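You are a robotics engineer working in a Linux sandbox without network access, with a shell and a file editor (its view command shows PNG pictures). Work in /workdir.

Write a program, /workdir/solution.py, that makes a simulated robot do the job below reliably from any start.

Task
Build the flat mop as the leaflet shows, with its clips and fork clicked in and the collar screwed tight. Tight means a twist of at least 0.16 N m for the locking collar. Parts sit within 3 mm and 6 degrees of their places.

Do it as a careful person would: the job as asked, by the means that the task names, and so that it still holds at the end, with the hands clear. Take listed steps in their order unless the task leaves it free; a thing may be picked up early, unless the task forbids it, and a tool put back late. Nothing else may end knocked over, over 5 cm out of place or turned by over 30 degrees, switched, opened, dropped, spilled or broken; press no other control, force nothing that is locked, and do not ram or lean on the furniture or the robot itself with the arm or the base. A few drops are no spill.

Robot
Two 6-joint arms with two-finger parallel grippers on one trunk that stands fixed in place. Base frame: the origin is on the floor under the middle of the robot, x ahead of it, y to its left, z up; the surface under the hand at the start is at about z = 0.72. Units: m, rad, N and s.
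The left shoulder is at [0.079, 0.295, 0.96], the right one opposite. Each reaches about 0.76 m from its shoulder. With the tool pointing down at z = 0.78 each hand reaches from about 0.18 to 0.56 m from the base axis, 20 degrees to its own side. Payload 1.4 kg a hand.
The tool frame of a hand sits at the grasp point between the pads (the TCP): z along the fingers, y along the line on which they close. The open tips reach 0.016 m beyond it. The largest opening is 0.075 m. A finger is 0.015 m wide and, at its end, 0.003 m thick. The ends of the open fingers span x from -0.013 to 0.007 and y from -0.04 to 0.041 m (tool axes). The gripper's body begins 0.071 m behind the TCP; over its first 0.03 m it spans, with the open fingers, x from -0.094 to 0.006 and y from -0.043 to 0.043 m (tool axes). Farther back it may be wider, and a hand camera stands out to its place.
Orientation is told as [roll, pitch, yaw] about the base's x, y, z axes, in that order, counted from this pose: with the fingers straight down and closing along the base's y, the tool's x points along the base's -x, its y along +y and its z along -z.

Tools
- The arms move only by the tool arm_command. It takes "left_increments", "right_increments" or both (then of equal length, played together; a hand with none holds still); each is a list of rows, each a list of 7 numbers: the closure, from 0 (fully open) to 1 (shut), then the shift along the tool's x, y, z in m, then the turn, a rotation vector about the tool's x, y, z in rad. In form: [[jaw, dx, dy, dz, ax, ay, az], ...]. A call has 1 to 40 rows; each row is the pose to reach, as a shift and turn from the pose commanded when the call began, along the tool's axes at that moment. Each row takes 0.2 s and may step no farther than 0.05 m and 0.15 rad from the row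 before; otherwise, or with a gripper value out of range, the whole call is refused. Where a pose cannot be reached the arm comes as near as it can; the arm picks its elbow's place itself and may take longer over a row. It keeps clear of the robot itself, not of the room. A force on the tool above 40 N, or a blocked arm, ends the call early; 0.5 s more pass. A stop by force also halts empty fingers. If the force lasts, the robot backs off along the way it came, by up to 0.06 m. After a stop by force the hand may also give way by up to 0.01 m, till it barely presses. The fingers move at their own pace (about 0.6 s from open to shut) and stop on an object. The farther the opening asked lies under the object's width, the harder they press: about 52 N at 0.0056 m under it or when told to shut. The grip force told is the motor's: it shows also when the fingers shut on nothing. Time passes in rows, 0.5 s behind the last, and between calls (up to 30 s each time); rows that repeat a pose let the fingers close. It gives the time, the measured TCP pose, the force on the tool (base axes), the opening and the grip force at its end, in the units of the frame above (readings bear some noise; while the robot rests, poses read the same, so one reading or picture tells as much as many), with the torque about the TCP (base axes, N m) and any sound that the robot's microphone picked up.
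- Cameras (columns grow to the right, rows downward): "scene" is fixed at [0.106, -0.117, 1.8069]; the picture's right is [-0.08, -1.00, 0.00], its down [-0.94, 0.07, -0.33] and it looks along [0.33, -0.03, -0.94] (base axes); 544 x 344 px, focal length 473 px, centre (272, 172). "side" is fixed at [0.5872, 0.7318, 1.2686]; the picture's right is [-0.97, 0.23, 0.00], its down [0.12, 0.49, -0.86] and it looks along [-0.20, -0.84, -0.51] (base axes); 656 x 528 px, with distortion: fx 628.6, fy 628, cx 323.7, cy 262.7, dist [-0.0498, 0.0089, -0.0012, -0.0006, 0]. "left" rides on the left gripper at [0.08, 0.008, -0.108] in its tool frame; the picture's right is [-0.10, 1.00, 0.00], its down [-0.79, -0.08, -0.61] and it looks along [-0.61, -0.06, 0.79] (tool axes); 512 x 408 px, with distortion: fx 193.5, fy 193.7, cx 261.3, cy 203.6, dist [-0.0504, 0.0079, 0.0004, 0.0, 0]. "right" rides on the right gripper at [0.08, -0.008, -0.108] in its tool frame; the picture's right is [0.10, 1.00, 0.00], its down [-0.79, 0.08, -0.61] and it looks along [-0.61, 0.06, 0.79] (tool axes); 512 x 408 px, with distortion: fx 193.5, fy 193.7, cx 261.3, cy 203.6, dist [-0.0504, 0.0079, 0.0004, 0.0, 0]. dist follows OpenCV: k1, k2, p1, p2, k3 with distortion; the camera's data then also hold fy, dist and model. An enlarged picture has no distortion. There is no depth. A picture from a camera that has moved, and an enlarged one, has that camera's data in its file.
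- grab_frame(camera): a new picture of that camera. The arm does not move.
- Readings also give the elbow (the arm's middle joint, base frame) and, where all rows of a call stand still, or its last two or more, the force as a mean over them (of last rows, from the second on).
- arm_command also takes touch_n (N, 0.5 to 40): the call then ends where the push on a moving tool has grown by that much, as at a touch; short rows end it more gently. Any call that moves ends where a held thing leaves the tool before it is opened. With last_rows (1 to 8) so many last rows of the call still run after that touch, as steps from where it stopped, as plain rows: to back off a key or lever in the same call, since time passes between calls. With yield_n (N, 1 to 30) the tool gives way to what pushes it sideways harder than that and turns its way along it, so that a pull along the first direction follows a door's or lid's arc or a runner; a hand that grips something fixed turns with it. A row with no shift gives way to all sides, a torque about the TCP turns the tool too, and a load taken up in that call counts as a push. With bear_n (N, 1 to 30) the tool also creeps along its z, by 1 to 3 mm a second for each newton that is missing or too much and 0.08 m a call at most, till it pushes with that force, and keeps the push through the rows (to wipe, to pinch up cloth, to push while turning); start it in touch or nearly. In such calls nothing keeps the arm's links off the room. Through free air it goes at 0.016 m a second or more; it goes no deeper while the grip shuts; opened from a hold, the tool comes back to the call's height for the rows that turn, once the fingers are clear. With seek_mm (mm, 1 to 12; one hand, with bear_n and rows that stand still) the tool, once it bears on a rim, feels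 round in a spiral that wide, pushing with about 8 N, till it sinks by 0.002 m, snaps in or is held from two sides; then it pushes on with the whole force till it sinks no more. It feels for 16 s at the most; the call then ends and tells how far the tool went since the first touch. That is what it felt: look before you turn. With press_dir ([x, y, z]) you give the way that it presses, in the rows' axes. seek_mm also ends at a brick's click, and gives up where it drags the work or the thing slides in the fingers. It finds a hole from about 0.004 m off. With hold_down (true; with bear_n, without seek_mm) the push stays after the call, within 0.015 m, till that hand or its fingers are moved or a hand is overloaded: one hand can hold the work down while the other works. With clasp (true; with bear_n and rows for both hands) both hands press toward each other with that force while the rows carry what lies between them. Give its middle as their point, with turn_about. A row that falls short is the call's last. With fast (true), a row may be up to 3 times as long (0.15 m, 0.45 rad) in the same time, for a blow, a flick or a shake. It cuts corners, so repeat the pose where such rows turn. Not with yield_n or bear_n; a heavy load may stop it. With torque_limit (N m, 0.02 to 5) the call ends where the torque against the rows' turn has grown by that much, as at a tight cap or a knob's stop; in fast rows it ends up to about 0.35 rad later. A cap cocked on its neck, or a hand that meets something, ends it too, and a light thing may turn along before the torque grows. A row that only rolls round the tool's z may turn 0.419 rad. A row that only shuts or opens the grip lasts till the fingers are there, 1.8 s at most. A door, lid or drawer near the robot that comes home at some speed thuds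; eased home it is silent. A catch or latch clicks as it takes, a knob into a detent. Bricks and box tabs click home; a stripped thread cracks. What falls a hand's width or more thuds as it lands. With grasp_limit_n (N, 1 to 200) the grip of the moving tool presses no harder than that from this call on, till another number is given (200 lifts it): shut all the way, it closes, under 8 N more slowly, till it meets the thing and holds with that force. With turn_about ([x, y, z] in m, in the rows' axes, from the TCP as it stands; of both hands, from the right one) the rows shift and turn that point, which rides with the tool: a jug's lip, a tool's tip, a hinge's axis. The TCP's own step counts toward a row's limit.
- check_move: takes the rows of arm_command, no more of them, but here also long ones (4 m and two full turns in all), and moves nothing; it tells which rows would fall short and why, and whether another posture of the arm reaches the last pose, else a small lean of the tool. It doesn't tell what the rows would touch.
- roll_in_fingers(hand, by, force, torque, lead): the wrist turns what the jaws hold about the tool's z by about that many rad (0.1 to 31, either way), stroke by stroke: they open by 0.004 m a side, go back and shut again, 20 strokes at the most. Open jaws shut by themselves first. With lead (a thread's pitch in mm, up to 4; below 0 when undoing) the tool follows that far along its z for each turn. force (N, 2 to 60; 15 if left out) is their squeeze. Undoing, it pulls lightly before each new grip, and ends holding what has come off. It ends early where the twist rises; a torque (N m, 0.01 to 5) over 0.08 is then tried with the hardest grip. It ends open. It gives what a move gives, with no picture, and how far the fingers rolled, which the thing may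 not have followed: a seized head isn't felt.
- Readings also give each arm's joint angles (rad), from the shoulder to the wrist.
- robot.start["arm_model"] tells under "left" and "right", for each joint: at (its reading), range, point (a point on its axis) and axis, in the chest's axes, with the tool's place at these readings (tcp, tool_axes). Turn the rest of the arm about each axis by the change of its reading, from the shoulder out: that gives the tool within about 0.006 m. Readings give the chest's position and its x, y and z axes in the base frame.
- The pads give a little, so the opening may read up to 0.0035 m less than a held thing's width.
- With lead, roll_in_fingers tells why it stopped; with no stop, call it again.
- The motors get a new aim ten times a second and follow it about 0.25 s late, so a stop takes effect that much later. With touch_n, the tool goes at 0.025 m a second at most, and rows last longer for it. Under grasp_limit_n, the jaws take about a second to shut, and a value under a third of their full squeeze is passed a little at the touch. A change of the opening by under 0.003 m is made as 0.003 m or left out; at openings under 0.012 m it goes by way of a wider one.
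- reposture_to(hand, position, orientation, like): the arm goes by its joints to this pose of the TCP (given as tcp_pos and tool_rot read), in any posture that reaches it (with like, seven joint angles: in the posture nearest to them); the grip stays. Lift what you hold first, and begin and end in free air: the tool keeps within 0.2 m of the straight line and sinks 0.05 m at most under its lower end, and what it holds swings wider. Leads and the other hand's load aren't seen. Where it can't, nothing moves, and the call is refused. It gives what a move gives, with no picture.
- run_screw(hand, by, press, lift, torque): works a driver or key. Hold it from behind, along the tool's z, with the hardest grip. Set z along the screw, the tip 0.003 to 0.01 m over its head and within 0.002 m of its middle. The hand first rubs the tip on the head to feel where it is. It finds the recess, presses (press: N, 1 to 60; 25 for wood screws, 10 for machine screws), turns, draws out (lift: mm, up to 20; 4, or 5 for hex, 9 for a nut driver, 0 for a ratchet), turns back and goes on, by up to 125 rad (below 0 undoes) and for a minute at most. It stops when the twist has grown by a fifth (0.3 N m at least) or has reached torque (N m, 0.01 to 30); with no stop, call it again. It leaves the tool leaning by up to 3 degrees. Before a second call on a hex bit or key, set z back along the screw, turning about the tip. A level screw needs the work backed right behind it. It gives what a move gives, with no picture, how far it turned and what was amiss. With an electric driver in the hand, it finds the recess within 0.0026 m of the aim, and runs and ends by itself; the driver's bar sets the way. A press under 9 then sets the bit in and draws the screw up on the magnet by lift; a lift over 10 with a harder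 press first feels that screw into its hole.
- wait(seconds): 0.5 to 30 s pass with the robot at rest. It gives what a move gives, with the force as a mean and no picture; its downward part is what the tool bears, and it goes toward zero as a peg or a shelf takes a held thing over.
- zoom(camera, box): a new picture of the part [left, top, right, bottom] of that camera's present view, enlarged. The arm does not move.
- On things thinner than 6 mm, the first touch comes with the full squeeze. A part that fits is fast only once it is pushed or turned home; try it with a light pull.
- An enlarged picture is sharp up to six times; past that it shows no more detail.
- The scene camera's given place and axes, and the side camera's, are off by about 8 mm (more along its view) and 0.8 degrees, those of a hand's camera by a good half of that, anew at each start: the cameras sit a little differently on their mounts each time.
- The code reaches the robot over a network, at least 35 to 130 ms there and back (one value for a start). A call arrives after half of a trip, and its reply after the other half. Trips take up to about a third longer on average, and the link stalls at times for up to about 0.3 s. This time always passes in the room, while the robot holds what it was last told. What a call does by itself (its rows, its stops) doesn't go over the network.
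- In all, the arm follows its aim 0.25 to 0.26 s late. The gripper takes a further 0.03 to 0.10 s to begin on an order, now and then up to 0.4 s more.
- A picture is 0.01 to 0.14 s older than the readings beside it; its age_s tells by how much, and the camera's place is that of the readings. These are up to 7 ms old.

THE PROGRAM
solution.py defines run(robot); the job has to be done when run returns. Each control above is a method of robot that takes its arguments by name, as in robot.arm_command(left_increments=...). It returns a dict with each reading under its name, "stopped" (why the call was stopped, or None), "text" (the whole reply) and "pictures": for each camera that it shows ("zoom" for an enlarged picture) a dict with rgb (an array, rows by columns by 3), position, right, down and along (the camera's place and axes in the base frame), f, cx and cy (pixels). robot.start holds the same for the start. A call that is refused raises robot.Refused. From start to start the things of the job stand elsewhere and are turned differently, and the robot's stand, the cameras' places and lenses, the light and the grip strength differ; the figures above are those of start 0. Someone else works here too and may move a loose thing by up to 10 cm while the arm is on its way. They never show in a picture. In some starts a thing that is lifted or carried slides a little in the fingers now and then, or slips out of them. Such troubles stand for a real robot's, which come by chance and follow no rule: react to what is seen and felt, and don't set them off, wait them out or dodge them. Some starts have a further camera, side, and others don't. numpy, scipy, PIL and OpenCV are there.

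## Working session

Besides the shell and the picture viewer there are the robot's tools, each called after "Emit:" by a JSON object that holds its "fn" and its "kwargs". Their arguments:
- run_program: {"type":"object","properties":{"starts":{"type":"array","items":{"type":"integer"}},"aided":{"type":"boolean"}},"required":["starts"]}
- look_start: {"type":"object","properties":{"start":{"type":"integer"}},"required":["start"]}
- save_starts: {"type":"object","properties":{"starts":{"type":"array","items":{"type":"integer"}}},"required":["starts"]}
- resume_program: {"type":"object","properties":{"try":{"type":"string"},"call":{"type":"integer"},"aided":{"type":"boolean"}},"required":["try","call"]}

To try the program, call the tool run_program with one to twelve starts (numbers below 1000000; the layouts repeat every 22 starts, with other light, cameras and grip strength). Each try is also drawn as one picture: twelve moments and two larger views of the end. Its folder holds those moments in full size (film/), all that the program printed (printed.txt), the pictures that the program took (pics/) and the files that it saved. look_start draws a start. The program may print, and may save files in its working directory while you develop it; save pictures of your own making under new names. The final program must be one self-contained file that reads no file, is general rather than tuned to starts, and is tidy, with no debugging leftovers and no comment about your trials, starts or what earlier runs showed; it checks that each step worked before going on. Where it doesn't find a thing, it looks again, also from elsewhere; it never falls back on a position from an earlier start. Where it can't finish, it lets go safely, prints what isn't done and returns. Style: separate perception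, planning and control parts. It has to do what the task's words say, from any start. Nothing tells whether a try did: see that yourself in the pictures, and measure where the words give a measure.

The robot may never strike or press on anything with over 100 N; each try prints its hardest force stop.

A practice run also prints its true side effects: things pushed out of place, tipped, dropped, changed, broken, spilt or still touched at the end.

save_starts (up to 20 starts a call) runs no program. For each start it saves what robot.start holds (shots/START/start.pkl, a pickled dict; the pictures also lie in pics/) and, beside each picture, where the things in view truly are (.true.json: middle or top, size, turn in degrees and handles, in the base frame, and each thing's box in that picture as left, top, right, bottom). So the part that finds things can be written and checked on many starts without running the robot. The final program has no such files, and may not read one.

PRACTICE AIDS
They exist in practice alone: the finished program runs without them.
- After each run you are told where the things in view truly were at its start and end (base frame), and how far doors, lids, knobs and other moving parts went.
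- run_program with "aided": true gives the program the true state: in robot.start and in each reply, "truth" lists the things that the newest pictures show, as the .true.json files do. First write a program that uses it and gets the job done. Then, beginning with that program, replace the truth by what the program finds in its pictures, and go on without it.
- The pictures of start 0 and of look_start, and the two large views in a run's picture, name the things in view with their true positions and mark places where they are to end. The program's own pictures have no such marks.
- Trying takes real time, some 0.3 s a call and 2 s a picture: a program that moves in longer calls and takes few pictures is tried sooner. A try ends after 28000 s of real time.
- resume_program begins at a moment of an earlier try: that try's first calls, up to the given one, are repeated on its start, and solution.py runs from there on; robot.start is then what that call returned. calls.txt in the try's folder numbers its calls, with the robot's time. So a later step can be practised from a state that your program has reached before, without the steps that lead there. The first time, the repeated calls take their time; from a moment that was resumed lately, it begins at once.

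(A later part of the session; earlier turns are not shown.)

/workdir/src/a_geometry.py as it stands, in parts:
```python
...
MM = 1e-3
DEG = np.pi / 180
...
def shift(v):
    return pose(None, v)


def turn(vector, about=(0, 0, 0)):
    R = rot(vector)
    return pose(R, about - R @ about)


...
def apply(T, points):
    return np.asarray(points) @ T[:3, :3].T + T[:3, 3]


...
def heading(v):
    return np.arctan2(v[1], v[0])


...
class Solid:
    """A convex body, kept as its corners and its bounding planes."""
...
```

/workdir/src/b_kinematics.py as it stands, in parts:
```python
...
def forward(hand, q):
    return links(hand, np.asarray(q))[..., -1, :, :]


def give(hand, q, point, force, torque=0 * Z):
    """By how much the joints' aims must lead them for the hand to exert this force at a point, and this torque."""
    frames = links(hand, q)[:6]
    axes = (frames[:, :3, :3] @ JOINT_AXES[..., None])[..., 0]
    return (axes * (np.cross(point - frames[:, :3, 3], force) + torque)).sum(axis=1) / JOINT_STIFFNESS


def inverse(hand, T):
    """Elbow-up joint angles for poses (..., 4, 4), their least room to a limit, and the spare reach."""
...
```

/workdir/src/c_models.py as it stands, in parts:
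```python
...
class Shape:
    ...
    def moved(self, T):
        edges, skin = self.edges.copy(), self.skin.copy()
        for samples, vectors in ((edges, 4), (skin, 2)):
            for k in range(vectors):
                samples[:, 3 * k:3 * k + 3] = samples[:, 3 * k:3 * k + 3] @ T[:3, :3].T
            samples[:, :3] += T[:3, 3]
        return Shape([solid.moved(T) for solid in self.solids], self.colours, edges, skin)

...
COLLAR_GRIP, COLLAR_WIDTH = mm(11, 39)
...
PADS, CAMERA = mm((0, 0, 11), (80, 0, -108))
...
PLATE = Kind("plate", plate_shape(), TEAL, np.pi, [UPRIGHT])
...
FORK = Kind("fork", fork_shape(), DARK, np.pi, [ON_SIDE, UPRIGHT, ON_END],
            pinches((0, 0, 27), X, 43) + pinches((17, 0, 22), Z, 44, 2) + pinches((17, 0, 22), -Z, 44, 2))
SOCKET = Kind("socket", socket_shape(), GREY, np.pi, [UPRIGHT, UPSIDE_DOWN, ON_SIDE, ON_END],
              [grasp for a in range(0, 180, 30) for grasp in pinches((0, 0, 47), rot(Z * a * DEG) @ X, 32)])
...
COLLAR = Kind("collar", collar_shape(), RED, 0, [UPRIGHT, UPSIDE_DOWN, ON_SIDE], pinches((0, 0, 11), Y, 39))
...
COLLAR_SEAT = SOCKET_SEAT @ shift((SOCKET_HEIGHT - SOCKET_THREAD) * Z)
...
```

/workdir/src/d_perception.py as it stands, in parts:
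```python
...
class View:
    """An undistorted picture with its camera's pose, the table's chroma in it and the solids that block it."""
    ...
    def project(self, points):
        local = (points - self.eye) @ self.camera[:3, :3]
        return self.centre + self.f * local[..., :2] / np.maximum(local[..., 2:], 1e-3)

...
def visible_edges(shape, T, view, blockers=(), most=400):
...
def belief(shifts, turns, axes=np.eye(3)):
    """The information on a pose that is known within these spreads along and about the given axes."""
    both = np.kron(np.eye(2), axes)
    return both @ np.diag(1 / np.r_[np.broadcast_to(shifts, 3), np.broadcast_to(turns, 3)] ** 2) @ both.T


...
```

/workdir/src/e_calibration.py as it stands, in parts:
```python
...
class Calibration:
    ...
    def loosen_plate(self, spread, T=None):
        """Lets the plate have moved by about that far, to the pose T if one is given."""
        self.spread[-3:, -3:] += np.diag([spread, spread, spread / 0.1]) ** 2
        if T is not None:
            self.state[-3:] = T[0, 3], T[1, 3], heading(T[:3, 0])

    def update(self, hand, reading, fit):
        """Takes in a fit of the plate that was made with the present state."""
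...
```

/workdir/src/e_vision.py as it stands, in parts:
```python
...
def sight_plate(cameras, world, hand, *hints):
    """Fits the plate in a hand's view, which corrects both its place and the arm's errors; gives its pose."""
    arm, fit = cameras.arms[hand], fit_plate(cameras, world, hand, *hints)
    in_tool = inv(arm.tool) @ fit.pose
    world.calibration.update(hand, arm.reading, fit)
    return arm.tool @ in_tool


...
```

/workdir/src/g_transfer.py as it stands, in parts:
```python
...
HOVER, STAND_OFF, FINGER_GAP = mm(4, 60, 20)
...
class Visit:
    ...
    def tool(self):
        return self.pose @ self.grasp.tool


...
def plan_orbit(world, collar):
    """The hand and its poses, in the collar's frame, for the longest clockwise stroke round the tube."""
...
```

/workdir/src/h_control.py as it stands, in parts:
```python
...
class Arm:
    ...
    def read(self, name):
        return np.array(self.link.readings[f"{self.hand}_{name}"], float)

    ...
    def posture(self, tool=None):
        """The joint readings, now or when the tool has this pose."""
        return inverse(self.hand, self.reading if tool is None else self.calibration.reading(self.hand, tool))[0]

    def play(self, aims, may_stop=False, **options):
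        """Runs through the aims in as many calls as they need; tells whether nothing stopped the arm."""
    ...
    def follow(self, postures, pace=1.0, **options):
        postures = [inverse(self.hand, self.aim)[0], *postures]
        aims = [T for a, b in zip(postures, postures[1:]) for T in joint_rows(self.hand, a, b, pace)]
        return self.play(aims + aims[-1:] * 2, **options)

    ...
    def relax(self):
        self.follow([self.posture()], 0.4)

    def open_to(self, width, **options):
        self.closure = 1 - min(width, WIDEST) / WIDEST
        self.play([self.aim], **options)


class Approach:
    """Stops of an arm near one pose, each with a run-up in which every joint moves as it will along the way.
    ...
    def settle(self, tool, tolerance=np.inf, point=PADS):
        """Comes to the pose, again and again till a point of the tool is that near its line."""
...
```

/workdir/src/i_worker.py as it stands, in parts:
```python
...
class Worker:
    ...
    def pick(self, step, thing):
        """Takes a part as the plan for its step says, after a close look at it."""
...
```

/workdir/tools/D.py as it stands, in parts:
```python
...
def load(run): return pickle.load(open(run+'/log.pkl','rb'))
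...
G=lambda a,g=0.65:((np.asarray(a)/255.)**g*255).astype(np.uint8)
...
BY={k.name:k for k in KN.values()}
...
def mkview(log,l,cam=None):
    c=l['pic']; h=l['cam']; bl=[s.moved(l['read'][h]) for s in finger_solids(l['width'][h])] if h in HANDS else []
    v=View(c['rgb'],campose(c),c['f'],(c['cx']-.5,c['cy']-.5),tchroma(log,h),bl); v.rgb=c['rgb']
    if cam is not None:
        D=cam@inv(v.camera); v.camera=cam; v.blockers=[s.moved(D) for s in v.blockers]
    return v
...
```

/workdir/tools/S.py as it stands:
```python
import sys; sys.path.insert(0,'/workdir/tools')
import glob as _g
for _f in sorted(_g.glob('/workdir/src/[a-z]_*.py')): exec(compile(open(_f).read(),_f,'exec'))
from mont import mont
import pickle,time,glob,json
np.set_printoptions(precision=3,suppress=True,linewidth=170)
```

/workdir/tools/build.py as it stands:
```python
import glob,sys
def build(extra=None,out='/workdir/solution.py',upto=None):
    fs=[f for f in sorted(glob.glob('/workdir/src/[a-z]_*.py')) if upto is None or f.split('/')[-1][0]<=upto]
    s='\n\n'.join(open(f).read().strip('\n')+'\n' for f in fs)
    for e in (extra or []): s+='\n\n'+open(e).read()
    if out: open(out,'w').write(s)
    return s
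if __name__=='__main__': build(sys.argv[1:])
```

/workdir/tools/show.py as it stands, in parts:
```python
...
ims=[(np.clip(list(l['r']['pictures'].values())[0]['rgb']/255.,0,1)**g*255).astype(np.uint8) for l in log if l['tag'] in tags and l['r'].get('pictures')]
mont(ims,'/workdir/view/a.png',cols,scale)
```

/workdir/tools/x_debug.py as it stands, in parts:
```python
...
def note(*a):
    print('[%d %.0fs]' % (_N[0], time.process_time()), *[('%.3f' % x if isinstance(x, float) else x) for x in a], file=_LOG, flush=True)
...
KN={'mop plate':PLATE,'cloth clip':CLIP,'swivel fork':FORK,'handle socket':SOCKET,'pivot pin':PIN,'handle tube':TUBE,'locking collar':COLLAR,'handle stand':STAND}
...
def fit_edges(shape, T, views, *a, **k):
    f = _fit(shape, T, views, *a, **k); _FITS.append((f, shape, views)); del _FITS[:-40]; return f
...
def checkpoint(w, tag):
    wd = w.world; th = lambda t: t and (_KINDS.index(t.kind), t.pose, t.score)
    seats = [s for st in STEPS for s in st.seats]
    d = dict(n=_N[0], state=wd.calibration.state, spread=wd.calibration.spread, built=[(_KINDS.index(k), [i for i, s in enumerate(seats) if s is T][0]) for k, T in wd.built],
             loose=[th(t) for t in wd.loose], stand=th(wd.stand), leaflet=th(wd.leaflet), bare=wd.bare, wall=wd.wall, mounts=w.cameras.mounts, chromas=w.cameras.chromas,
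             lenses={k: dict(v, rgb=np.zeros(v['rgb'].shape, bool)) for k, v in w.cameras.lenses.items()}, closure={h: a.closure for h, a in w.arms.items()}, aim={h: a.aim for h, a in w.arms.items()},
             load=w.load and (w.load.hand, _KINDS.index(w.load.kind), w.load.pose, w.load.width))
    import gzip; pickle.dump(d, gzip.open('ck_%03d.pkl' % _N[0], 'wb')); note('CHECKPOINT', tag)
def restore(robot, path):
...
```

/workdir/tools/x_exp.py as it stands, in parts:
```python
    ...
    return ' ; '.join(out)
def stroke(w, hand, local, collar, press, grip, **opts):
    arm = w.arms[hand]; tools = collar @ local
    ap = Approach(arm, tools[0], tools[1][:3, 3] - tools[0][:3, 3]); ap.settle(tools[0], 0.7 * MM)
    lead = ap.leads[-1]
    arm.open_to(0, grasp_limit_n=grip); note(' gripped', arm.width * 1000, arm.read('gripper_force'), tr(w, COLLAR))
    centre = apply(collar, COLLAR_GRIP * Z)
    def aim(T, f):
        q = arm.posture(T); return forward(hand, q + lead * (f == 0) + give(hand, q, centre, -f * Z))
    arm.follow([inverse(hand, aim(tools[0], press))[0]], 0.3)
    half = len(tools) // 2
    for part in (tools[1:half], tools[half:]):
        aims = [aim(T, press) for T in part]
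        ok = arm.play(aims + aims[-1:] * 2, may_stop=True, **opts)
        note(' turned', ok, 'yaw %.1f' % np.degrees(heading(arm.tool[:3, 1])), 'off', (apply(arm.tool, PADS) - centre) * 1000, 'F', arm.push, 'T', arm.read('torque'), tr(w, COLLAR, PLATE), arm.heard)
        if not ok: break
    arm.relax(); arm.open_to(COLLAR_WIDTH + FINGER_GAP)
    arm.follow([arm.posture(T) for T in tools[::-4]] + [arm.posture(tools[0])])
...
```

```bash
cd /workdir && grep -v "settle\|cmd right 1 " runs/021_start0/log.txt | cut -c1-220 | tail -60
```

```text
[540 3s]   plate 0.88 0.82 n153 err [ 1.1  3.7 -0.2] true [0.458, -0.106, 0.729] yaw -88.0 tilt 0 yaw 91.9
[541 3s] K 0 collar [ 0.07 -1.05  2.01] 0.575
[541 3s] CHECKPOINT 0
[544 3s]  gripped 38.200 12.3 collar [0.457, -0.107, 0.826] y174.0 t1
[546 3s]  turned True yaw 121.9 off [ 0.71 -0.1  -0.63] F [-2.9 -0.2 -4.2] T [-0.01 -0.06  0.04] plate [0.458, -0.106, 0.729] y-88.0 t0 ; collar [0.456, -0.106, 0.825] y114.0 t2 []
[547 3s]  turned True yaw 49.5 off [-0.45 -2.55 -1.68] F [-1.1  2.3 -5.5] T [ 0.1  -0.06  0.03] plate [0.458, -0.106, 0.729] y-88.0 t0 ; collar [0.455, -0.103, 0.825] y41.0 t3 []
[552 3s]   plate 0.90 0.81 n158 err [1.9 1.5 0.1] true [0.458, -0.106, 0.729] yaw -88.0 tilt 0 yaw 91.5
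[553 3s] K 1 collar [ 0.07  1.66 -0.26] 0.525
[553 3s] CHECKPOINT 1
[557 4s]  gripped 37.700 11.1 collar [0.458, -0.107, 0.825] y43.0 t0
[559 4s]  turned True yaw 121.8 off [-0.08  0.41  0.32] F [-0.9  0.6 -4.2] T [ 0.02 -0.04  0.09] plate [0.458, -0.106, 0.729] y-88.0 t0 ; collar [0.457, -0.106, 0.824] y-16.0 t1 []
[560 4s]  turned True yaw 49.4 off [-1.5  -1.43 -1.06] F [-0.3  2.1 -5.8] T [-0.02 -0.06  0.04] plate [0.458, -0.106, 0.729] y-88.0 t0 ; collar [0.455, -0.105, 0.824] y-88.0 t2 []
[565 4s]   plate 0.90 0.78 n158 err [1.8 1.5 0.2] true [0.458, -0.106, 0.729] yaw -88.0 tilt 0 yaw 91.6
[566 4s] K 2 collar [-0.36  2.67 -0.78] 0.529
[566 4s] CHECKPOINT 2
[570 4s]  gripped 38.300 14.3 collar [0.457, -0.107, 0.824] y-87.0 t0
[572 4s]  turned True yaw 122.0 off [-0.83  0.31 -1.04] F [-1.4  0.9 -4.3] T [ 0.07 -0.04  0.05] plate [0.458, -0.106, 0.729] y-88.0 t0 ; collar [0.457, -0.106, 0.823] y-146.0 t1 []
[573 4s]  turned True yaw 49.7 off [-2.22 -0.39 -2.31] F [-1.3  2.6 -4.9] T [ 0.01 -0.04  0.03] plate [0.458, -0.106, 0.729] y-88.0 t0 ; collar [0.456, -0.105, 0.822] y142.0 t2 []
[578 4s]   plate 0.91 0.82 n153 err [ 2.  -0.9 -0.1] true [0.458, -0.106, 0.729] yaw -88.0 tilt 0 yaw 91.6
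[579 5s] K 3 collar [-0.15  3.06 -1.92] 0.643
[579 5s] CHECKPOINT 3
[583 5s]  gripped 38.000 11.1 collar [0.457, -0.106, 0.823] y142.0 t0
[585 5s]  turned True yaw 122.2 off [-1.34  1.61 -0.8 ] F [-1.  -0.5 -5.1] T [ 0.02 -0.03  0.03] plate [0.458, -0.106, 0.729] y-88.0 t0 ; collar [0.458, -0.106, 0.822] y83.0 t0 []
[586 5s]  turned True yaw 49.9 off [-2.55  1.75 -2.32] F [ 0.7  3.7 -6.3] T [-0.01 -0.06  0.07] plate [0.458, -0.106, 0.729] y-88.0 t0 ; collar [0.456, -0.106, 0.821] y10.0 t1 []
[591 5s]   plate 0.90 0.85 n158 err [1.8 2.3 0. ] true [0.458, -0.106, 0.729] yaw -88.0 tilt 0 yaw 91.5
[592 5s] K 4 collar [ 0.05  1.33 -0.57] 0.586
[592 5s] CHECKPOINT 4
[595 5s]  gripped 37.900 10.7 collar [0.457, -0.106, 0.821] y11.0 t0
[597 5s]  turned True yaw 121.4 off [-0.32 -0.16 -1.03] F [-3.8 -0.  -3.7] T [ 0.02  0.   -0.01] plate [0.458, -0.106, 0.729] y-88.0 t0 ; collar [0.457, -0.106, 0.821] y-49.0 t1 []
[598 5s]  turned True yaw 49.4 off [-1.99 -1.95 -2.33] F [ 0.3  2.7 -5. ] T [ 0.   -0.05  0.03] plate [0.458, -0.106, 0.729] y-88.0 t0 ; collar [0.455, -0.105, 0.82] y-120.0 t2 []
[603 5s]   plate 0.87 0.86 n150 err [ 1.7  2.1 -0.1] true [0.458, -0.106, 0.729] yaw -88.0 tilt 0 yaw 91.5
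[604 6s] K 5 collar [ 0.5   2.19 -0.76] 0.578
[604 6s] CHECKPOINT 5
[607 6s]  gripped 38.500 8.7 collar [0.458, -0.106, 0.82] y-120.0 t0
[609 6s]  turned True yaw 121.6 off [-0.01 -0.1  -0.84] F [-1.5 -0.1 -4.4] T [-0.01 -0.1   0.05] plate [0.458, -0.106, 0.729] y-88.0 t0 ; collar [0.458, -0.106, 0.82] y-180.0 t0 []
[610 6s]  turned True yaw 49.3 off [-1.97 -1.13 -2.24] F [-0.6  2.1 -5.5] T [ 0.04 -0.01  0.04] plate [0.457, -0.106, 0.729] y-88.0 t0 ; collar [0.456, -0.105, 0.819] y108.0 t2 []
[615 6s]   plate 0.89 0.80 n156 err [2.6 2.  0.3] true [0.457, -0.106, 0.729] yaw -88.0 tilt 0 yaw 91.6
[616 6s] K 6 collar [ 0.23  2.59 -1.17] 0.581
[616 6s] CHECKPOINT 6
[620 6s]  gripped 37.800 6.4 collar [0.458, -0.106, 0.819] y109.0 t0
[622 6s]  turned True yaw 121.5 off [-0.59 -0.43 -1.92] F [-2.9 -1.  -1.3] T [ 0.11 -0.07  0.04] plate [0.457, -0.106, 0.729] y-88.0 t0 ; collar [0.457, -0.106, 0.819] y49.0 t1 []
[623 6s]  turned True yaw 49.4 off [-2.12 -1.03 -3.34] F [-1.2  2.2 -5.8] T [ 0.04 -0.08  0.06] plate [0.457, -0.106, 0.729] y-88.0 t0 ; collar [0.455, -0.105, 0.818] y-24.0 t2 []
[627 6s] CHECKPOINT end
[627 6s] END
```

```bash
cd /workdir && python - <<'EOF'
s = open('tools/x_exp.py').read()
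s = s[:s.index('def stroke')] + '''def tr2(w):
    d = {KN.get(t['name']): t for t in w.link.readings.get('truth', [])}
    return ' '.join('%s %s' % (k.name[:2], d[k]['yaw']) for k in (COLLAR, SOCKET, FORK, PLATE) if k in d) + ' z %s t %s' % (d[COLLAR]['centre'][2], d[COLLAR]['tilt'])
def stroke(w, hand, local, collar, press, grip, every, **opts):
    arm = w.arms[hand]; tools = collar @ local
    ap = Approach(arm, tools[0], tools[1][:3, 3] - tools[0][:3, 3]); ap.settle(tools[0], 0.7 * MM)
    arm.open_to(0, grasp_limit_n=grip); note(' gripped', grip, arm.width * 1000, arm.read('gripper_force'), tr2(w))
    centre = apply(collar, COLLAR_GRIP * Z)
    def aim(T, f):
        q = arm.posture(T); return forward(hand, q + give(hand, q, centre, -f * Z))
    arm.follow([inverse(hand, aim(tools[0], press))[0]], 0.3)
    for k in range(1, len(tools), every):
        aims = [aim(T, press) for T in tools[k:k + every]]
        ok = arm.play(aims + aims[-1:] * 2, may_stop=True, **opts)
        note(' t', 'aim %.1f' % np.degrees(heading(tools[min(k + every, len(tools)) - 1][:3, 1])), 'yaw %.1f' % np.degrees(heading(arm.tool[:3, 1])), 'F', arm.push, 'T', arm.read('torque'), 'g', arm.read('gripper_force'), tr2(w), arm.heard)
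        if not ok: break
    arm.relax(); arm.open_to(COLLAR_WIDTH + FINGER_GAP); note(' open', tr2(w))
    arm.follow([arm.posture(T) for T in tools[::-4]] + [arm.posture(tools[0])])
@guarded
def run(robot):
    w = restore(robot, '/workdir/runs/021_start0/ck_627.pkl')
    hand, local = plan_orbit(w.world, w.world.plate @ COLLAR_SEAT @ shift(0.008 * Z))
    for k, (press, grip, every) in enumerate(((6, 10, 1), (6, 20, 3), (6, 200, 3), (15, 200, 3))):
        w.world.calibration.loosen_plate(3 * MM)
        plate = sight_plate(w.cameras, w.world, hand, 0.01)
        checkpoint(w, k)
        stroke(w, hand, local, plate @ COLLAR_SEAT, press, grip, every)
'''
open('tools/x_exp.py', 'w').write(s)
EOF
python tools/build.py tools/x_debug.py tools/x_exp.py
```

```text
(no output)
```

Emit:
{"fn": "resume_program", "kwargs": {"try": "021_start0", "call": 627, "aided": true}}

```text
start 0: the program ran to its end; ended at 1246 s after 66 calls; force stops 0; side effects: none; picture: runs/022_start0/film.png
truly, at the start (base frame, m): mop plate middle [0.462, -0.093, 0.729], turned -89.0 degrees; handle socket middle [0.645, -0.103, 0.759], turned 95.0 degrees; pivot pin middle [0.448, 0.175, 0.728], turned 70.0 degrees; handle tube middle [0.508, -0.328, 0.834], turned -101.0 degrees; cloth clip middle [0.404, 0.083, 0.73], turned 164.0 degrees; cloth clip middle [0.634, -0.046, 0.73], turned 58.0 degrees; cloth clip middle [0.571, 0.071, 0.73], turned -161.0 degrees; cloth clip middle [0.392, 0.264, 0.73], turned -153.0 degrees; swivel fork middle [0.547, 0.167, 0.736], turned -36.0 degrees; locking collar middle [0.511, -0.432, 0.733], turned 143.0 degrees; brown card box lid flap middle [0.533, 0.325, 0.721], turned to 0.0 degrees (shut 90.0, open 0.0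); brown card box right lid wing middle [0.432, 0.421, 0.721], turned to 0.0 degrees (shut 90.0, open 0.0); handle stand middle [0.508, -0.328, 0.745], turned -101.0 degrees; brown card box lid middle [0.533, 0.424, 0.721], turned to 0.0 degrees (shut 90.0, open 0.0); brown card box right back ear middle [0.422, 0.528, 0.721], turned to 0.0 degrees (shut 90.0, open 0.0); brown card box left lid wing middle [0.634, 0.421, 0.721], turned to 0.0 degrees (shut 90.0, open 0.0)
truly, at the end (base frame, m): mop plate middle [0.448, -0.09, 0.729], turned 146.0 degrees; handle socket middle [0.447, -0.091, 0.783], turned -35.0 degrees; pivot pin middle [0.457, -0.097, 0.762], turned -35.0 degrees; handle tube middle [0.447, -0.09, 0.888], turned 164.0 degrees; cloth clip middle [0.382, -0.018, 0.739], turned 131.0 degrees; cloth clip middle [0.356, -0.056, 0.739], turned -99.0 degrees; cloth clip middle [0.513, -0.163, 0.739], turned 81.0 degrees; cloth clip middle [0.539, -0.125, 0.739], turned -57.0 degrees; swivel fork middle [0.448, -0.09, 0.751], turned -36.0 degrees; locking collar middle [0.447, -0.091, 0.817], turned 46.0 degrees; handle stand middle [0.507, -0.328, 0.745], turned -101.0 degrees; brown card box right lid wing middle [0.432, 0.421, 0.721], turned to 0.0 degrees (shut 90.0, open 0.0); leaflet middle [0.757, -0.397, 0.853], turned -78.0 degrees; brown card box lid flap middle [0.533, 0.325, 0.721], turned to 0.0 degrees (shut 90.0, open 0.0)
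truly, parts that move: brown card box lid flap turns from 90 (shut) to 0 (open) degrees: 0 at the start, 0 to 0 on the way, 0 at the end; brown card box right lid wing turns from 90 (shut) to 0 (open) degrees: 0 at the start, 0 to 0 on the way, 0 at the end; brown card box lid turns from 90 (shut) to 0 (open) degrees: 0 at the start, 0 to 0 on the way, 0 at the end; brown card box right back ear turns from 90 (shut) to 0 (open) degrees: 0 at the start, 0 to 0 on the way, 0 at the end; brown card box left lid wing turns from 90 (shut) to 0 (open) degrees: 0 at the start, 0 to 0 on the way, 0 at the end
ended: Trouble('the plate is not where it was')
```

```bash
cd /workdir && grep -v "settle\|cmd right 1 " runs/022_start0/log.txt | cut -c1-170 | tail -75
```

```text
[628 2s]   plate 0.87 0.84 n152 err [ 2.2  2.  -0. ] true [0.457, -0.106, 0.729] yaw -88.0 tilt 0 yaw 91.5
[628 2s] CHECKPOINT 0
[632 3s]  gripped 10 38.200 13.2 co -23.0 so 90.0 fo 92.0 pl -88.0 z 0.818 t 0
[634 3s]  t aim 175.5 yaw 176.0 F [-1.5  0.6 -5.8] T [0.02 0.04 0.05] g 13.7 co -29.0 so 90.0 fo 92.0 pl -88.0 z 0.818 t 0 []
[635 3s]  t aim 169.5 yaw 170.0 F [-1.   1.2 -5.1] T [0.03 0.05 0.06] g 13.9 co -35.0 so 89.0 fo 92.0 pl -88.0 z 0.818 t 0 []
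[636 3s]  t aim 163.5 yaw 164.2 F [-1.9  1.  -5.3] T [0.03 0.06 0.05] g 13.2 co -40.0 so 89.0 fo 92.0 pl -88.0 z 0.818 t 1 []
[637 3s]  t aim 157.5 yaw 158.2 F [-1.9  0.8 -5. ] T [0.07 0.04 0.09] g 13.9 co -46.0 so 89.0 fo 92.0 pl -88.0 z 0.818 t 1 []
[638 3s]  t aim 151.5 yaw 152.2 F [-2.4  0.5 -5.7] T [ 0.03 -0.02  0.09] g 13.5 co -52.0 so 89.0 fo 92.0 pl -88.0 z 0.818 t 1 []
[639 3s]  t aim 145.5 yaw 146.1 F [-1.6  0.6 -3.7] T [ 0.1  -0.12  0.05] g 13.1 co -58.0 so 89.0 fo 92.0 pl -88.0 z 0.818 t 1 []
[640 3s]  t aim 139.5 yaw 140.3 F [-1.8 -0.1 -4. ] T [ 0.07 -0.04  0.06] g 13.4 co -64.0 so 89.0 fo 92.0 pl -89.0 z 0.818 t 0 []
[641 3s]  t aim 133.5 yaw 133.8 F [-2.7  0.2 -6.7] T [0.03 0.07 0.1 ] g 12.9 co -71.0 so 89.0 fo 92.0 pl -89.0 z 0.818 t 1 []
[642 3s]  t aim 127.5 yaw 127.8 F [-3.1  0.4 -3.7] T [ 0.03 -0.06  0.06] g 14.4 co -77.0 so 89.0 fo 92.0 pl -89.0 z 0.818 t 1 []
[643 3s]  t aim 121.5 yaw 121.8 F [-2.5  1.2 -4. ] T [ 0.06 -0.13  0.08] g 13.5 co -83.0 so 89.0 fo 92.0 pl -89.0 z 0.817 t 1 []
[644 3s]  t aim 115.5 yaw 115.7 F [-1.5  0.5 -4.5] T [ 0.04 -0.13  0.02] g 13.8 co -89.0 so 89.0 fo 92.0 pl -89.0 z 0.817 t 1 []
[645 3s]  t aim 109.5 yaw 109.6 F [-1.3  0.6 -3.5] T [ 0.04 -0.2   0.05] g 13.0 co -95.0 so 89.0 fo 92.0 pl -89.0 z 0.817 t 1 []
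[646 3s]  t aim 103.5 yaw 103.9 F [-1.   0.2 -3.9] T [ 0.01 -0.14  0.03] g 13.2 co -101.0 so 89.0 fo 92.0 pl -89.0 z 0.817 t 2 []
[647 3s]  t aim 97.5 yaw 97.6 F [-1.4  0.7 -5.1] T [-0.04 -0.05  0.05] g 13.2 co -107.0 so 89.0 fo 92.0 pl -89.0 z 0.817 t 2 []
[648 3s]  t aim 91.5 yaw 91.9 F [-0.6  1.8 -5.6] T [ 0.02 -0.04  0.05] g 13.3 co -112.0 so 89.0 fo 92.0 pl -89.0 z 0.817 t 2 []
[649 3s]  t aim 85.5 yaw 85.6 F [ 0.4  1.3 -5.6] T [ 0.04 -0.03  0.1 ] g 13.8 co -119.0 so 88.0 fo 92.0 pl -89.0 z 0.817 t 2 []
[650 3s]  t aim 79.5 yaw 79.6 F [-1.1  1.9 -5.4] T [ 0.03 -0.07  0.03] g 13.4 co -125.0 so 88.0 fo 92.0 pl -89.0 z 0.817 t 2 []
[651 3s]  t aim 73.5 yaw 73.7 F [-1.5  1.6 -5.6] T [ 0.05 -0.11  0.06] g 13.4 co -130.0 so 88.0 fo 92.0 pl -89.0 z 0.817 t 2 []
[652 3s]  t aim 67.5 yaw 67.6 F [ 0.6  1.7 -5.4] T [ 0.03 -0.05  0.07] g 13.3 co -137.0 so 89.0 fo 92.0 pl -89.0 z 0.817 t 2 []
[653 3s]  t aim 61.5 yaw 61.4 F [-0.1  1.8 -4.9] T [ 0.   -0.1   0.05] g 12.8 co -143.0 so 89.0 fo 92.0 pl -89.0 z 0.817 t 3 []
[654 3s]  t aim 55.5 yaw 55.5 F [-0.   2.4 -6.9] T [ 0.06 -0.06  0.09] g 13.8 co -149.0 so 89.0 fo 92.0 pl -89.0 z 0.817 t 2 []
[656 3s]  open co -148.0 so 89.0 fo 92.0 pl -89.0 z 0.817 t 0
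[659 3s]   plate 0.89 0.81 n151 err [1.9 2.4 0.1] true [0.457, -0.106, 0.729] yaw -89.0 tilt 0 yaw 91.5
[659 3s] CHECKPOINT 1
[662 3s]  gripped 20 38.300 20.4 co -147.0 so 90.0 fo 92.0 pl -89.0 z 0.817 t 1
[664 3s]  t aim 163.5 yaw 164.3 F [-1.7  1.8 -7.7] T [-0.04  0.03  0.08] g 20.3 co -164.0 so 89.0 fo 92.0 pl -89.0 z 0.817 t 0 []
[665 3s]  t aim 145.5 yaw 146.3 F [-1.4  1.  -5.6] T [-0.04  0.02  0.29] g 20.2 co 178.0 so 88.0 fo 92.0 pl -89.0 z 0.817 t 0 []
[666 3s]  t aim 127.5 yaw 128.0 F [-2.4 -0.9 -3.7] T [ 0.05 -0.14  0.1 ] g 20.2 co 173.0 so 87.0 fo 91.0 pl -89.0 z 0.817 t 2 []
[667 3s]   cmd right 5 {} F [ 2.2 -1.7  4.4] T [-0.06 -0.12  0.55] w 37.8 | heard: pop
[667 3s]  t aim 109.5 yaw 111.5 F [-2.2  1.7 -4.4] T [-0.06 -0.12  0.55] g 23.0 co 164.0 so 83.0 fo 87.0 pl -91.0 z 0.817 t 2 ['pop']
[668 3s]  t aim 91.5 yaw 92.1 F [-1.5 -0.1 -4.8] T [-0.04 -0.09  0.13] g 16.1 co 164.0 so 82.0 fo 86.0 pl -93.0 z 0.817 t 4 ['pop']
[669 3s]   cmd right 5 {} F [ 0.8 -2.2  5.7] T [ 0.04 -0.08  0.29] w 38.0 | heard: snap
[669 3s]  t aim 73.5 yaw 74.4 F [-0.8  2.2 -5.7] T [ 0.04 -0.08  0.29] g 19.9 co 163.0 so 82.0 fo 86.0 pl -93.0 z 0.817 t 4 ['pop', 'snap']
[670 3s]   cmd right 5 {} F [ 2.  -3.9  4.6] T [-0.05 -0.2   0.26] w 36.6 | heard: pop
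[670 3s]  t aim 55.5 yaw 54.8 F [-2.   3.9 -4.6] T [-0.05 -0.2   0.26] g 19.5 co 163.0 so 81.0 fo 85.0 pl -93.0 z 0.817 t 3 ['pop', 'snap', 'pop']
[672 3s]  open co 165.0 so 84.0 fo 85.0 pl -93.0 z 0.817 t 0
[675 3s]   plate 0.78 0.77 n153 err [ 1.7 -1.   0.3] true [0.449, -0.104, 0.729] yaw -93.0 tilt 0 yaw 86.7
[675 3s] CHECKPOINT 2
[680 3s]  gripped 200 37.200 51.8 co 165.0 so 83.0 fo 85.0 pl -93.0 z 0.817 t 0
[682 3s]  t aim 158.7 yaw 161.6 F [-0.6  1.2 -3.6] T [-0.17  0.06  0.76] g 52.0 co 151.0 so 69.0 fo 74.0 pl -105.0 z 0.817 t 1 ['pop', 'snap', 'pop']
[683 3s]  t aim 140.7 yaw 145.5 F [-1.7  0.8 -4.4] T [-0.08  0.01  0.89] g 51.9 co 135.0 so 53.0 fo 58.0 pl -120.0 z 0.817 t 1 ['pop', 'snap', 'pop']
[684 3s]  t aim 122.7 yaw 128.7 F [-0.7  0.8 -5.2] T [-0.03  0.03  0.85] g 52.0 co 118.0 so 36.0 fo 41.0 pl -137.0 z 0.816 t 0 ['pop', 'snap', 'pop']
[685 3s]  t aim 104.7 yaw 109.5 F [ 0.1 -0.4 -5.9] T [ 0.06 -0.15  0.59] g 52.0 co 99.0 so 17.0 fo 22.0 pl -157.0 z 0.816 t 0 ['pop', 'snap', 'pop']
[686 3s]  t aim 86.7 yaw 92.1 F [ 0.3 -0.9 -5. ] T [-0.01 -0.21  0.68] g 51.6 co 82.0 so 0.0 fo 4.0 pl -174.0 z 0.817 t 1 ['pop', 'snap', 'pop']
[687 3s]  t aim 68.7 yaw 72.3 F [ 0.2 -0.4 -6.5] T [-0.09 -0.09  0.69] g 52.2 co 62.0 so -20.0 fo -16.0 pl 166.0 z 0.817 t 2 ['pop', 'snap', 'pop']
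[688 3s]  t aim 50.7 yaw 52.6 F [ 0.3  1.5 -4.3] T [-0.04 -0.17  0.64] g 51.8 co 42.0 so -40.0 fo -35.0 pl 147.0 z 0.817 t 2 ['pop', 'snap', 'pop']
[690 4s]  open co 43.0 so -39.0 fo -36.0 pl 146.0 z 0.817 t 0
[693 4s]   plate 0.26 0.53 n145 err [-5.9 -9.1 -0.5] true [0.448, -0.09, 0.729] yaw 146.0 tilt 0 yaw 91.7
[693 4s] Traceback (most recent call last):
  File "solution.py", line 2157, in run
    try: f(robot)
         ~^^^^^^^
  File "solution.py", line 2193, in run
    plate = sight_plate(w.cameras, w.world, hand, 0.01)
  File "solution.py", line 1194, in sight_plate
    arm, fit = cameras.arms[hand], fit_plate(cameras, world, hand, *hints)
                                   ~~~~~~~~~^^^^^^^^^^^^^^^^^^^^^^^^^^^^^^
  File "solution.py", line 2103, in outer
    res = inner(*a, **k); return res
  File "solution.py", line 1188, in fit_plate
    raise Trouble("the plate is not where it was")
<run_path>.Trouble: the plate is not where it was

[693 4s] END
```

```bash
cd /workdir && python - <<'EOF'
s = open('tools/x_exp.py').read()
s = s[:s.index('def stroke')] + '''
@guarded
def run(robot):
    w = restore(robot, '/workdir/runs/022_start0/ck_659.pkl')
    hand, local = plan_orbit(w.world, w.world.plate @ COLLAR_SEAT @ shift(0.008 * Z)); arm = w.arms[hand]
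    collar = w.world.plate @ COLLAR_SEAT; tools = collar @ local; centre = apply(collar, COLLAR_GRIP * Z)
    ap = Approach(arm, tools[0], tools[1][:3, 3] - tools[0][:3, 3]); ap.settle(tools[0], 0.7 * MM)
    arm.open_to(0, grasp_limit_n=200); T0 = arm.tool; centre = apply(T0, PADS)
    def aim(a, f):
        q = arm.posture(turn(-Z * a * DEG, centre) @ T0); return forward(hand, q + give(hand, q, centre, -f * Z))
    arm.follow([inverse(hand, aim(0, 9))[0]], 0.3)
    for a in [3, 6, 9] + list(np.arange(12, 60, 1.5)):
        arm.play([aim(a, 9)] * 3)
        note('a', float(a), 'yaw %.1f' % np.degrees(heading(T0[:3, 1]) - heading(arm.tool[:3, 1])), 'F', arm.push, 'T', arm.read('torque'), tr2(w), arm.heard)
        if arm.heard or arm.read('torque')[2] > 1.2: break
'''
open('tools/x_exp.py', 'w').write(s)
EOF
python tools/build.py tools/x_debug.py tools/x_exp.py
```

```text
(no output)
```

Emit:
{"fn": "resume_program", "kwargs": {"try": "022_start0", "call": 659, "aided": true}}

```text
start 0: the program ran to its end; ended at 1224 s after 32 calls; force stops 0; side effects: fm collar is still touched; picture: runs/023_start0/film.png
truly, at the start (base frame, m): mop plate middle [0.462, -0.093, 0.729], turned -89.0 degrees; handle socket middle [0.645, -0.103, 0.759], turned 95.0 degrees; pivot pin middle [0.448, 0.175, 0.728], turned 70.0 degrees; handle tube middle [0.508, -0.328, 0.834], turned -101.0 degrees; cloth clip middle [0.404, 0.083, 0.73], turned 164.0 degrees; cloth clip middle [0.634, -0.046, 0.73], turned 58.0 degrees; cloth clip middle [0.571, 0.071, 0.73], turned -161.0 degrees; cloth clip middle [0.392, 0.264, 0.73], turned -153.0 degrees; swivel fork middle [0.547, 0.167, 0.736], turned -36.0 degrees; locking collar middle [0.511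, -0.432, 0.733], turned 143.0 degrees; brown card box lid flap middle [0.533, 0.325, 0.721], turned to 0.0 degrees (shut 90.0, open 0.0); brown card box right lid wing middle [0.432, 0.421, 0.721], turned to 0.0 degrees (shut 90.0, open 0.0); handle stand middle [0.508, -0.328, 0.745], turned -101.0 degrees; brown card box lid middle [0.533, 0.424, 0.721], turned to 0.0 degrees (shut 90.0, open 0.0); brown card box right back ear middle [0.422, 0.528, 0.721], turned to 0.0 degrees (shut 90.0, open 0.0); brown card box left lid wing middle [0.634, 0.421, 0.721], turned to 0.0 degrees (shut 90.0, open 0.0)
truly, at the end (base frame, m): mop plate middle [0.457, -0.105, 0.729], turned -89.0 degrees; handle socket middle [0.456, -0.105, 0.783], turned 85.0 degrees; pivot pin middle [0.457, -0.094, 0.761], turned 89.0 degrees; handle tube middle [0.454, -0.105, 0.888], turned -78.0 degrees; cloth clip middle [0.436, -0.201, 0.739], turned -104.0 degrees; cloth clip middle [0.482, -0.2, 0.739], turned 27.0 degrees; cloth clip middle [0.478, -0.01, 0.739], turned -153.0 degrees; cloth clip middle [0.432, -0.011, 0.739], turned 69.0 degrees; swivel fork middle [0.457, -0.105, 0.751], turned 90.0 degrees; locking collar middle [0.455, -0.105, 0.816], turned 167.0 degrees; handle stand middle [0.507, -0.328, 0.745], turned -101.0 degrees; brown card box right lid wing middle [0.432, 0.421, 0.721], turned to 0.0 degrees (shut 90.0, open 0.0); leaflet middle [0.757, -0.397, 0.853], turned -78.0 degrees; brown card box lid flap middle [0.533, 0.325, 0.721], turned to 0.0 degrees (shut 90.0, open 0.0)
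truly, parts that move: brown card box lid flap turns from 90 (shut) to 0 (open) degrees: 0 at the start, 0 to 0 on the way, 0 at the end; brown card box right lid wing turns from 90 (shut) to 0 (open) degrees: 0 at the start, 0 to 0 on the way, 0 at the end; brown card box lid turns from 90 (shut) to 0 (open) degrees: 0 at the start, 0 to 0 on the way, 0 at the end; brown card box right back ear turns from 90 (shut) to 0 (open) degrees: 0 at the start, 0 to 0 on the way, 0 at the end; brown card box left lid wing turns from 90 (shut) to 0 (open) degrees: 0 at the start, 0 to 0 on the way, 0 at the end
```

```bash
cd /workdir && grep -v "settle\|cmd right 1 " runs/023_start0/log.txt | cut -c1-150 | tail -45
```

```text
[664 3s] a 3.000 yaw -357.2 F [-1.   0.8 -8.1] T [-0.07 -0.03  0.  ] co -150.0 so 90.0 fo 92.0 pl -89.0 z 0.817 t 1 []
[665 3s] a 6.000 yaw -354.2 F [-0.5  1.4 -9.2] T [-0.11 -0.02  0.02] co -153.0 so 89.0 fo 92.0 pl -89.0 z 0.817 t 1 []
[666 3s] a 9.000 yaw -351.1 F [-0.5  0.6 -9. ] T [-0.08 -0.02  0.07] co -156.0 so 89.0 fo 92.0 pl -89.0 z 0.817 t 1 []
[667 3s] a 12.000 yaw -348.2 F [-1.5  0.5 -8.5] T [-0.12  0.01  0.05] co -159.0 so 89.0 fo 92.0 pl -89.0 z 0.817 t 1 []
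[668 3s] a 13.500 yaw -347.1 F [-1.4  1.4 -7.7] T [-0.06  0.03  0.04] co -160.0 so 89.0 fo 92.0 pl -89.0 z 0.817 t 1 []
[669 3s] a 15.000 yaw -345.3 F [-0.3  1.2 -7.7] T [-0.04  0.03  0.07] co -162.0 so 89.0 fo 92.0 pl -89.0 z 0.817 t 1 []
[670 3s] a 16.500 yaw -344.2 F [-1.1  1.3 -8.6] T [-0.03  0.02  0.1 ] co -163.0 so 89.0 fo 92.0 pl -89.0 z 0.817 t 1 []
[671 3s] a 18.000 yaw -342.5 F [-0.1  1.8 -8.7] T [-0.07  0.    0.11] co -165.0 so 89.0 fo 92.0 pl -89.0 z 0.817 t 1 []
[672 3s] a 19.500 yaw -341.1 F [-0.9  0.8 -8.8] T [-0.14  0.01  0.09] co -166.0 so 88.0 fo 92.0 pl -89.0 z 0.817 t 1 []
[673 3s] a 21.000 yaw -339.6 F [ 0.4  1.7 -9.6] T [-0.12  0.08  0.08] co -168.0 so 88.0 fo 92.0 pl -89.0 z 0.817 t 1 []
[674 3s] a 22.500 yaw -338.0 F [-0.7  0.6 -8.4] T [-0.06  0.11  0.13] co -169.0 so 88.0 fo 92.0 pl -89.0 z 0.817 t 1 []
[675 3s] a 24.000 yaw -336.7 F [-2.2  0.8 -8.2] T [-0.02  0.03  0.14] co -171.0 so 88.0 fo 92.0 pl -89.0 z 0.817 t 1 []
[676 3s] a 25.500 yaw -335.4 F [-1.3  1.7 -7.6] T [-0.05  0.07  0.17] co -172.0 so 88.0 fo 92.0 pl -89.0 z 0.817 t 1 []
[677 3s] a 27.000 yaw -333.8 F [-1.   1.4 -7.5] T [-0.04  0.04  0.17] co -174.0 so 88.0 fo 92.0 pl -89.0 z 0.817 t 1 []
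[678 3s] a 28.500 yaw -332.5 F [-0.7  0.7 -7.9] T [-0.06  0.04  0.19] co -175.0 so 88.0 fo 92.0 pl -89.0 z 0.817 t 1 []
[679 3s] a 30.000 yaw -330.6 F [-0.9  1.8 -7.1] T [-0.04 -0.02  0.19] co -177.0 so 88.0 fo 92.0 pl -89.0 z 0.817 t 1 []
[680 3s] a 31.500 yaw -329.3 F [-2.5  1.  -6.9] T [0.02 0.03 0.23] co -178.0 so 88.0 fo 92.0 pl -89.0 z 0.817 t 1 []
[681 3s] a 33.000 yaw -327.8 F [-1.7  2.1 -7.5] T [-0.06  0.03  0.29] co -180.0 so 88.0 fo 92.0 pl -89.0 z 0.817 t 1 []
[682 3s] a 34.500 yaw -326.5 F [-2.   1.8 -8.1] T [-0.04  0.06  0.29] co 179.0 so 88.0 fo 92.0 pl -89.0 z 0.817 t 1 []
[683 3s] a 36.000 yaw -325.1 F [-1.7  1.  -6.8] T [-0.04  0.03  0.27] co 178.0 so 88.0 fo 92.0 pl -89.0 z 0.817 t 1 []
[684 3s] a 37.500 yaw -323.6 F [-1.9  1.3 -9.1] T [0.   0.01 0.34] co 176.0 so 88.0 fo 92.0 pl -89.0 z 0.817 t 1 []
[685 3s] a 39.000 yaw -321.8 F [-1.   1.8 -6.9] T [0.   0.06 0.31] co 174.0 so 88.0 fo 92.0 pl -89.0 z 0.817 t 1 []
[686 3s] a 40.500 yaw -320.8 F [-1.9  0.7 -7.3] T [ 0.05 -0.02  0.34] co 174.0 so 88.0 fo 92.0 pl -89.0 z 0.817 t 1 []
[687 3s] a 42.000 yaw -319.4 F [-0.9  0.5 -8.8] T [-0.01  0.03  0.34] co 172.0 so 88.0 fo 92.0 pl -89.0 z 0.817 t 1 []
[688 3s] a 43.500 yaw -317.8 F [-1.2  2.2 -9.1] T [-0.08  0.08  0.35] co 171.0 so 88.0 fo 92.0 pl -89.0 z 0.816 t 1 []
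[689 3s] a 45.000 yaw -315.8 F [-1.1  0.8 -7.8] T [-0.01  0.01  0.17] co 169.0 so 87.0 fo 90.0 pl -89.0 z 0.816 t 1 []
[690 3s] a 46.500 yaw -314.5 F [-0.9  0.8 -7.6] T [0.06 0.01 0.43] co 167.0 so 85.0 fo 90.0 pl -89.0 z 0.816 t 1 []
[691 3s]   cmd right 3 {} F [ 2.6 -2.   7.2] T [0.03 0.01 0.5 ] w 37.9 | heard: pop
[691 3s] a 48.000 yaw -313.8 F [-2.6  2.  -7.2] T [0.03 0.01 0.5 ] co 167.0 so 85.0 fo 90.0 pl -89.0 z 0.816 t 2 ['pop']
[691 3s] END
```

```bash
cd /workdir
cat >> tools/D.py <<'EOF'
def _rich(x):
    if isinstance(x,dict) and '_view' in x:
        rgb=cv2.imdecode(x['_view'],1); v=View(rgb,x['camera'],x['f'],x['centre'],x['chroma'],_rich(x['blockers'])); v.rgb=rgb; return v
    if isinstance(x,dict) and '_solid' in x: return Solid(x['_solid'].astype(float),x['planes'].astype(float))
    if isinstance(x,list): return [_rich(y) for y in x]
    return x
class Rec:
    def __init__(s,f):
        s.__dict__.update({k:_rich(v) for k,v in pickle.load(open(f,'rb')).items()}); s.file=f
        if hasattr(s,'kind'): s.kind=BY[s.kind]
def recs(pat,kind=None):
    out=[]
    for f in sorted(glob.glob('/workdir/runs/'+pat)):
        if kind is None or pickle.load(open(f,'rb')).get('kind')==kind: out.append(Rec(f))
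    return out
def big(v,shape,T,scale=2,g=0.55,txt=''):
    im=cv2.resize(G(v.rgb,g),None,fx=scale,fy=scale,interpolation=cv2.INTER_CUBIC); e=visible_edges(shape,T,v)
    for p,w in zip((e.uv+.5)*scale-.5,e.weight): cv2.circle(im,(int(round(p[0])),int(round(p[1]))),1,(0,255,0) if w==1 else (0,0,255),-1)
    uv=v.project(apply(T,shape.corners))*scale; lo=np.maximum(uv.min(0)-25,0).astype(int); hi=(uv.max(0)+25).astype(int)
    im=im[lo[1]:hi[1],lo[0]:hi[0]].copy(); cv2.putText(im,txt,(4,18),0,0.55,(255,255,0),2); return im
def sheet(ims,cols,path='/workdir/view/a.png'):
    h=max(i.shape[0] for i in ims); w=max(i.shape[1] for i in ims); rows=-(-len(ims)//cols); S=np.zeros((h*rows,w*cols,3),np.uint8)
    for k,i in enumerate(ims): S[k//cols*h:k//cols*h+i.shape[0],k%cols*w:k%cols*w+i.shape[1]]=i
    cv2.imwrite(path,S[...,::-1])
EOF
cat > /tmp/m1.py <<'EOF'
from D import *
ims=[]
for f in ('019_start0/rec/496_load.pkl','019_start0/rec/516_load.pkl','017_start0/rec/321_load.pkl'):
    r=recs(f)[0]; pads=r.tool@shift(PADS); shape=r.kind.shape.moved(shift(-PADS)@r.pose)
    fit=fit_edges(shape,pads,[r.view],belief(3*MM,0.05*DEG),2.5*MM); ims.append(big(r.view,shape,fit.pose,1.8,txt='%.2f'%fit.support))
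r=recs('021_start0/rec/541_seated.pkl')[0]; fit=fit_edges(COLLAR.shape,r.T,[r.view],belief(3*MM,0.1*DEG),3*MM); ims.append(big(r.view,COLLAR.shape,fit.pose,2.2,txt='%.2f'%fit.support))
sheet(ims,2)
EOF
tools/py /tmp/m1.py
```

```text
(no output)
```

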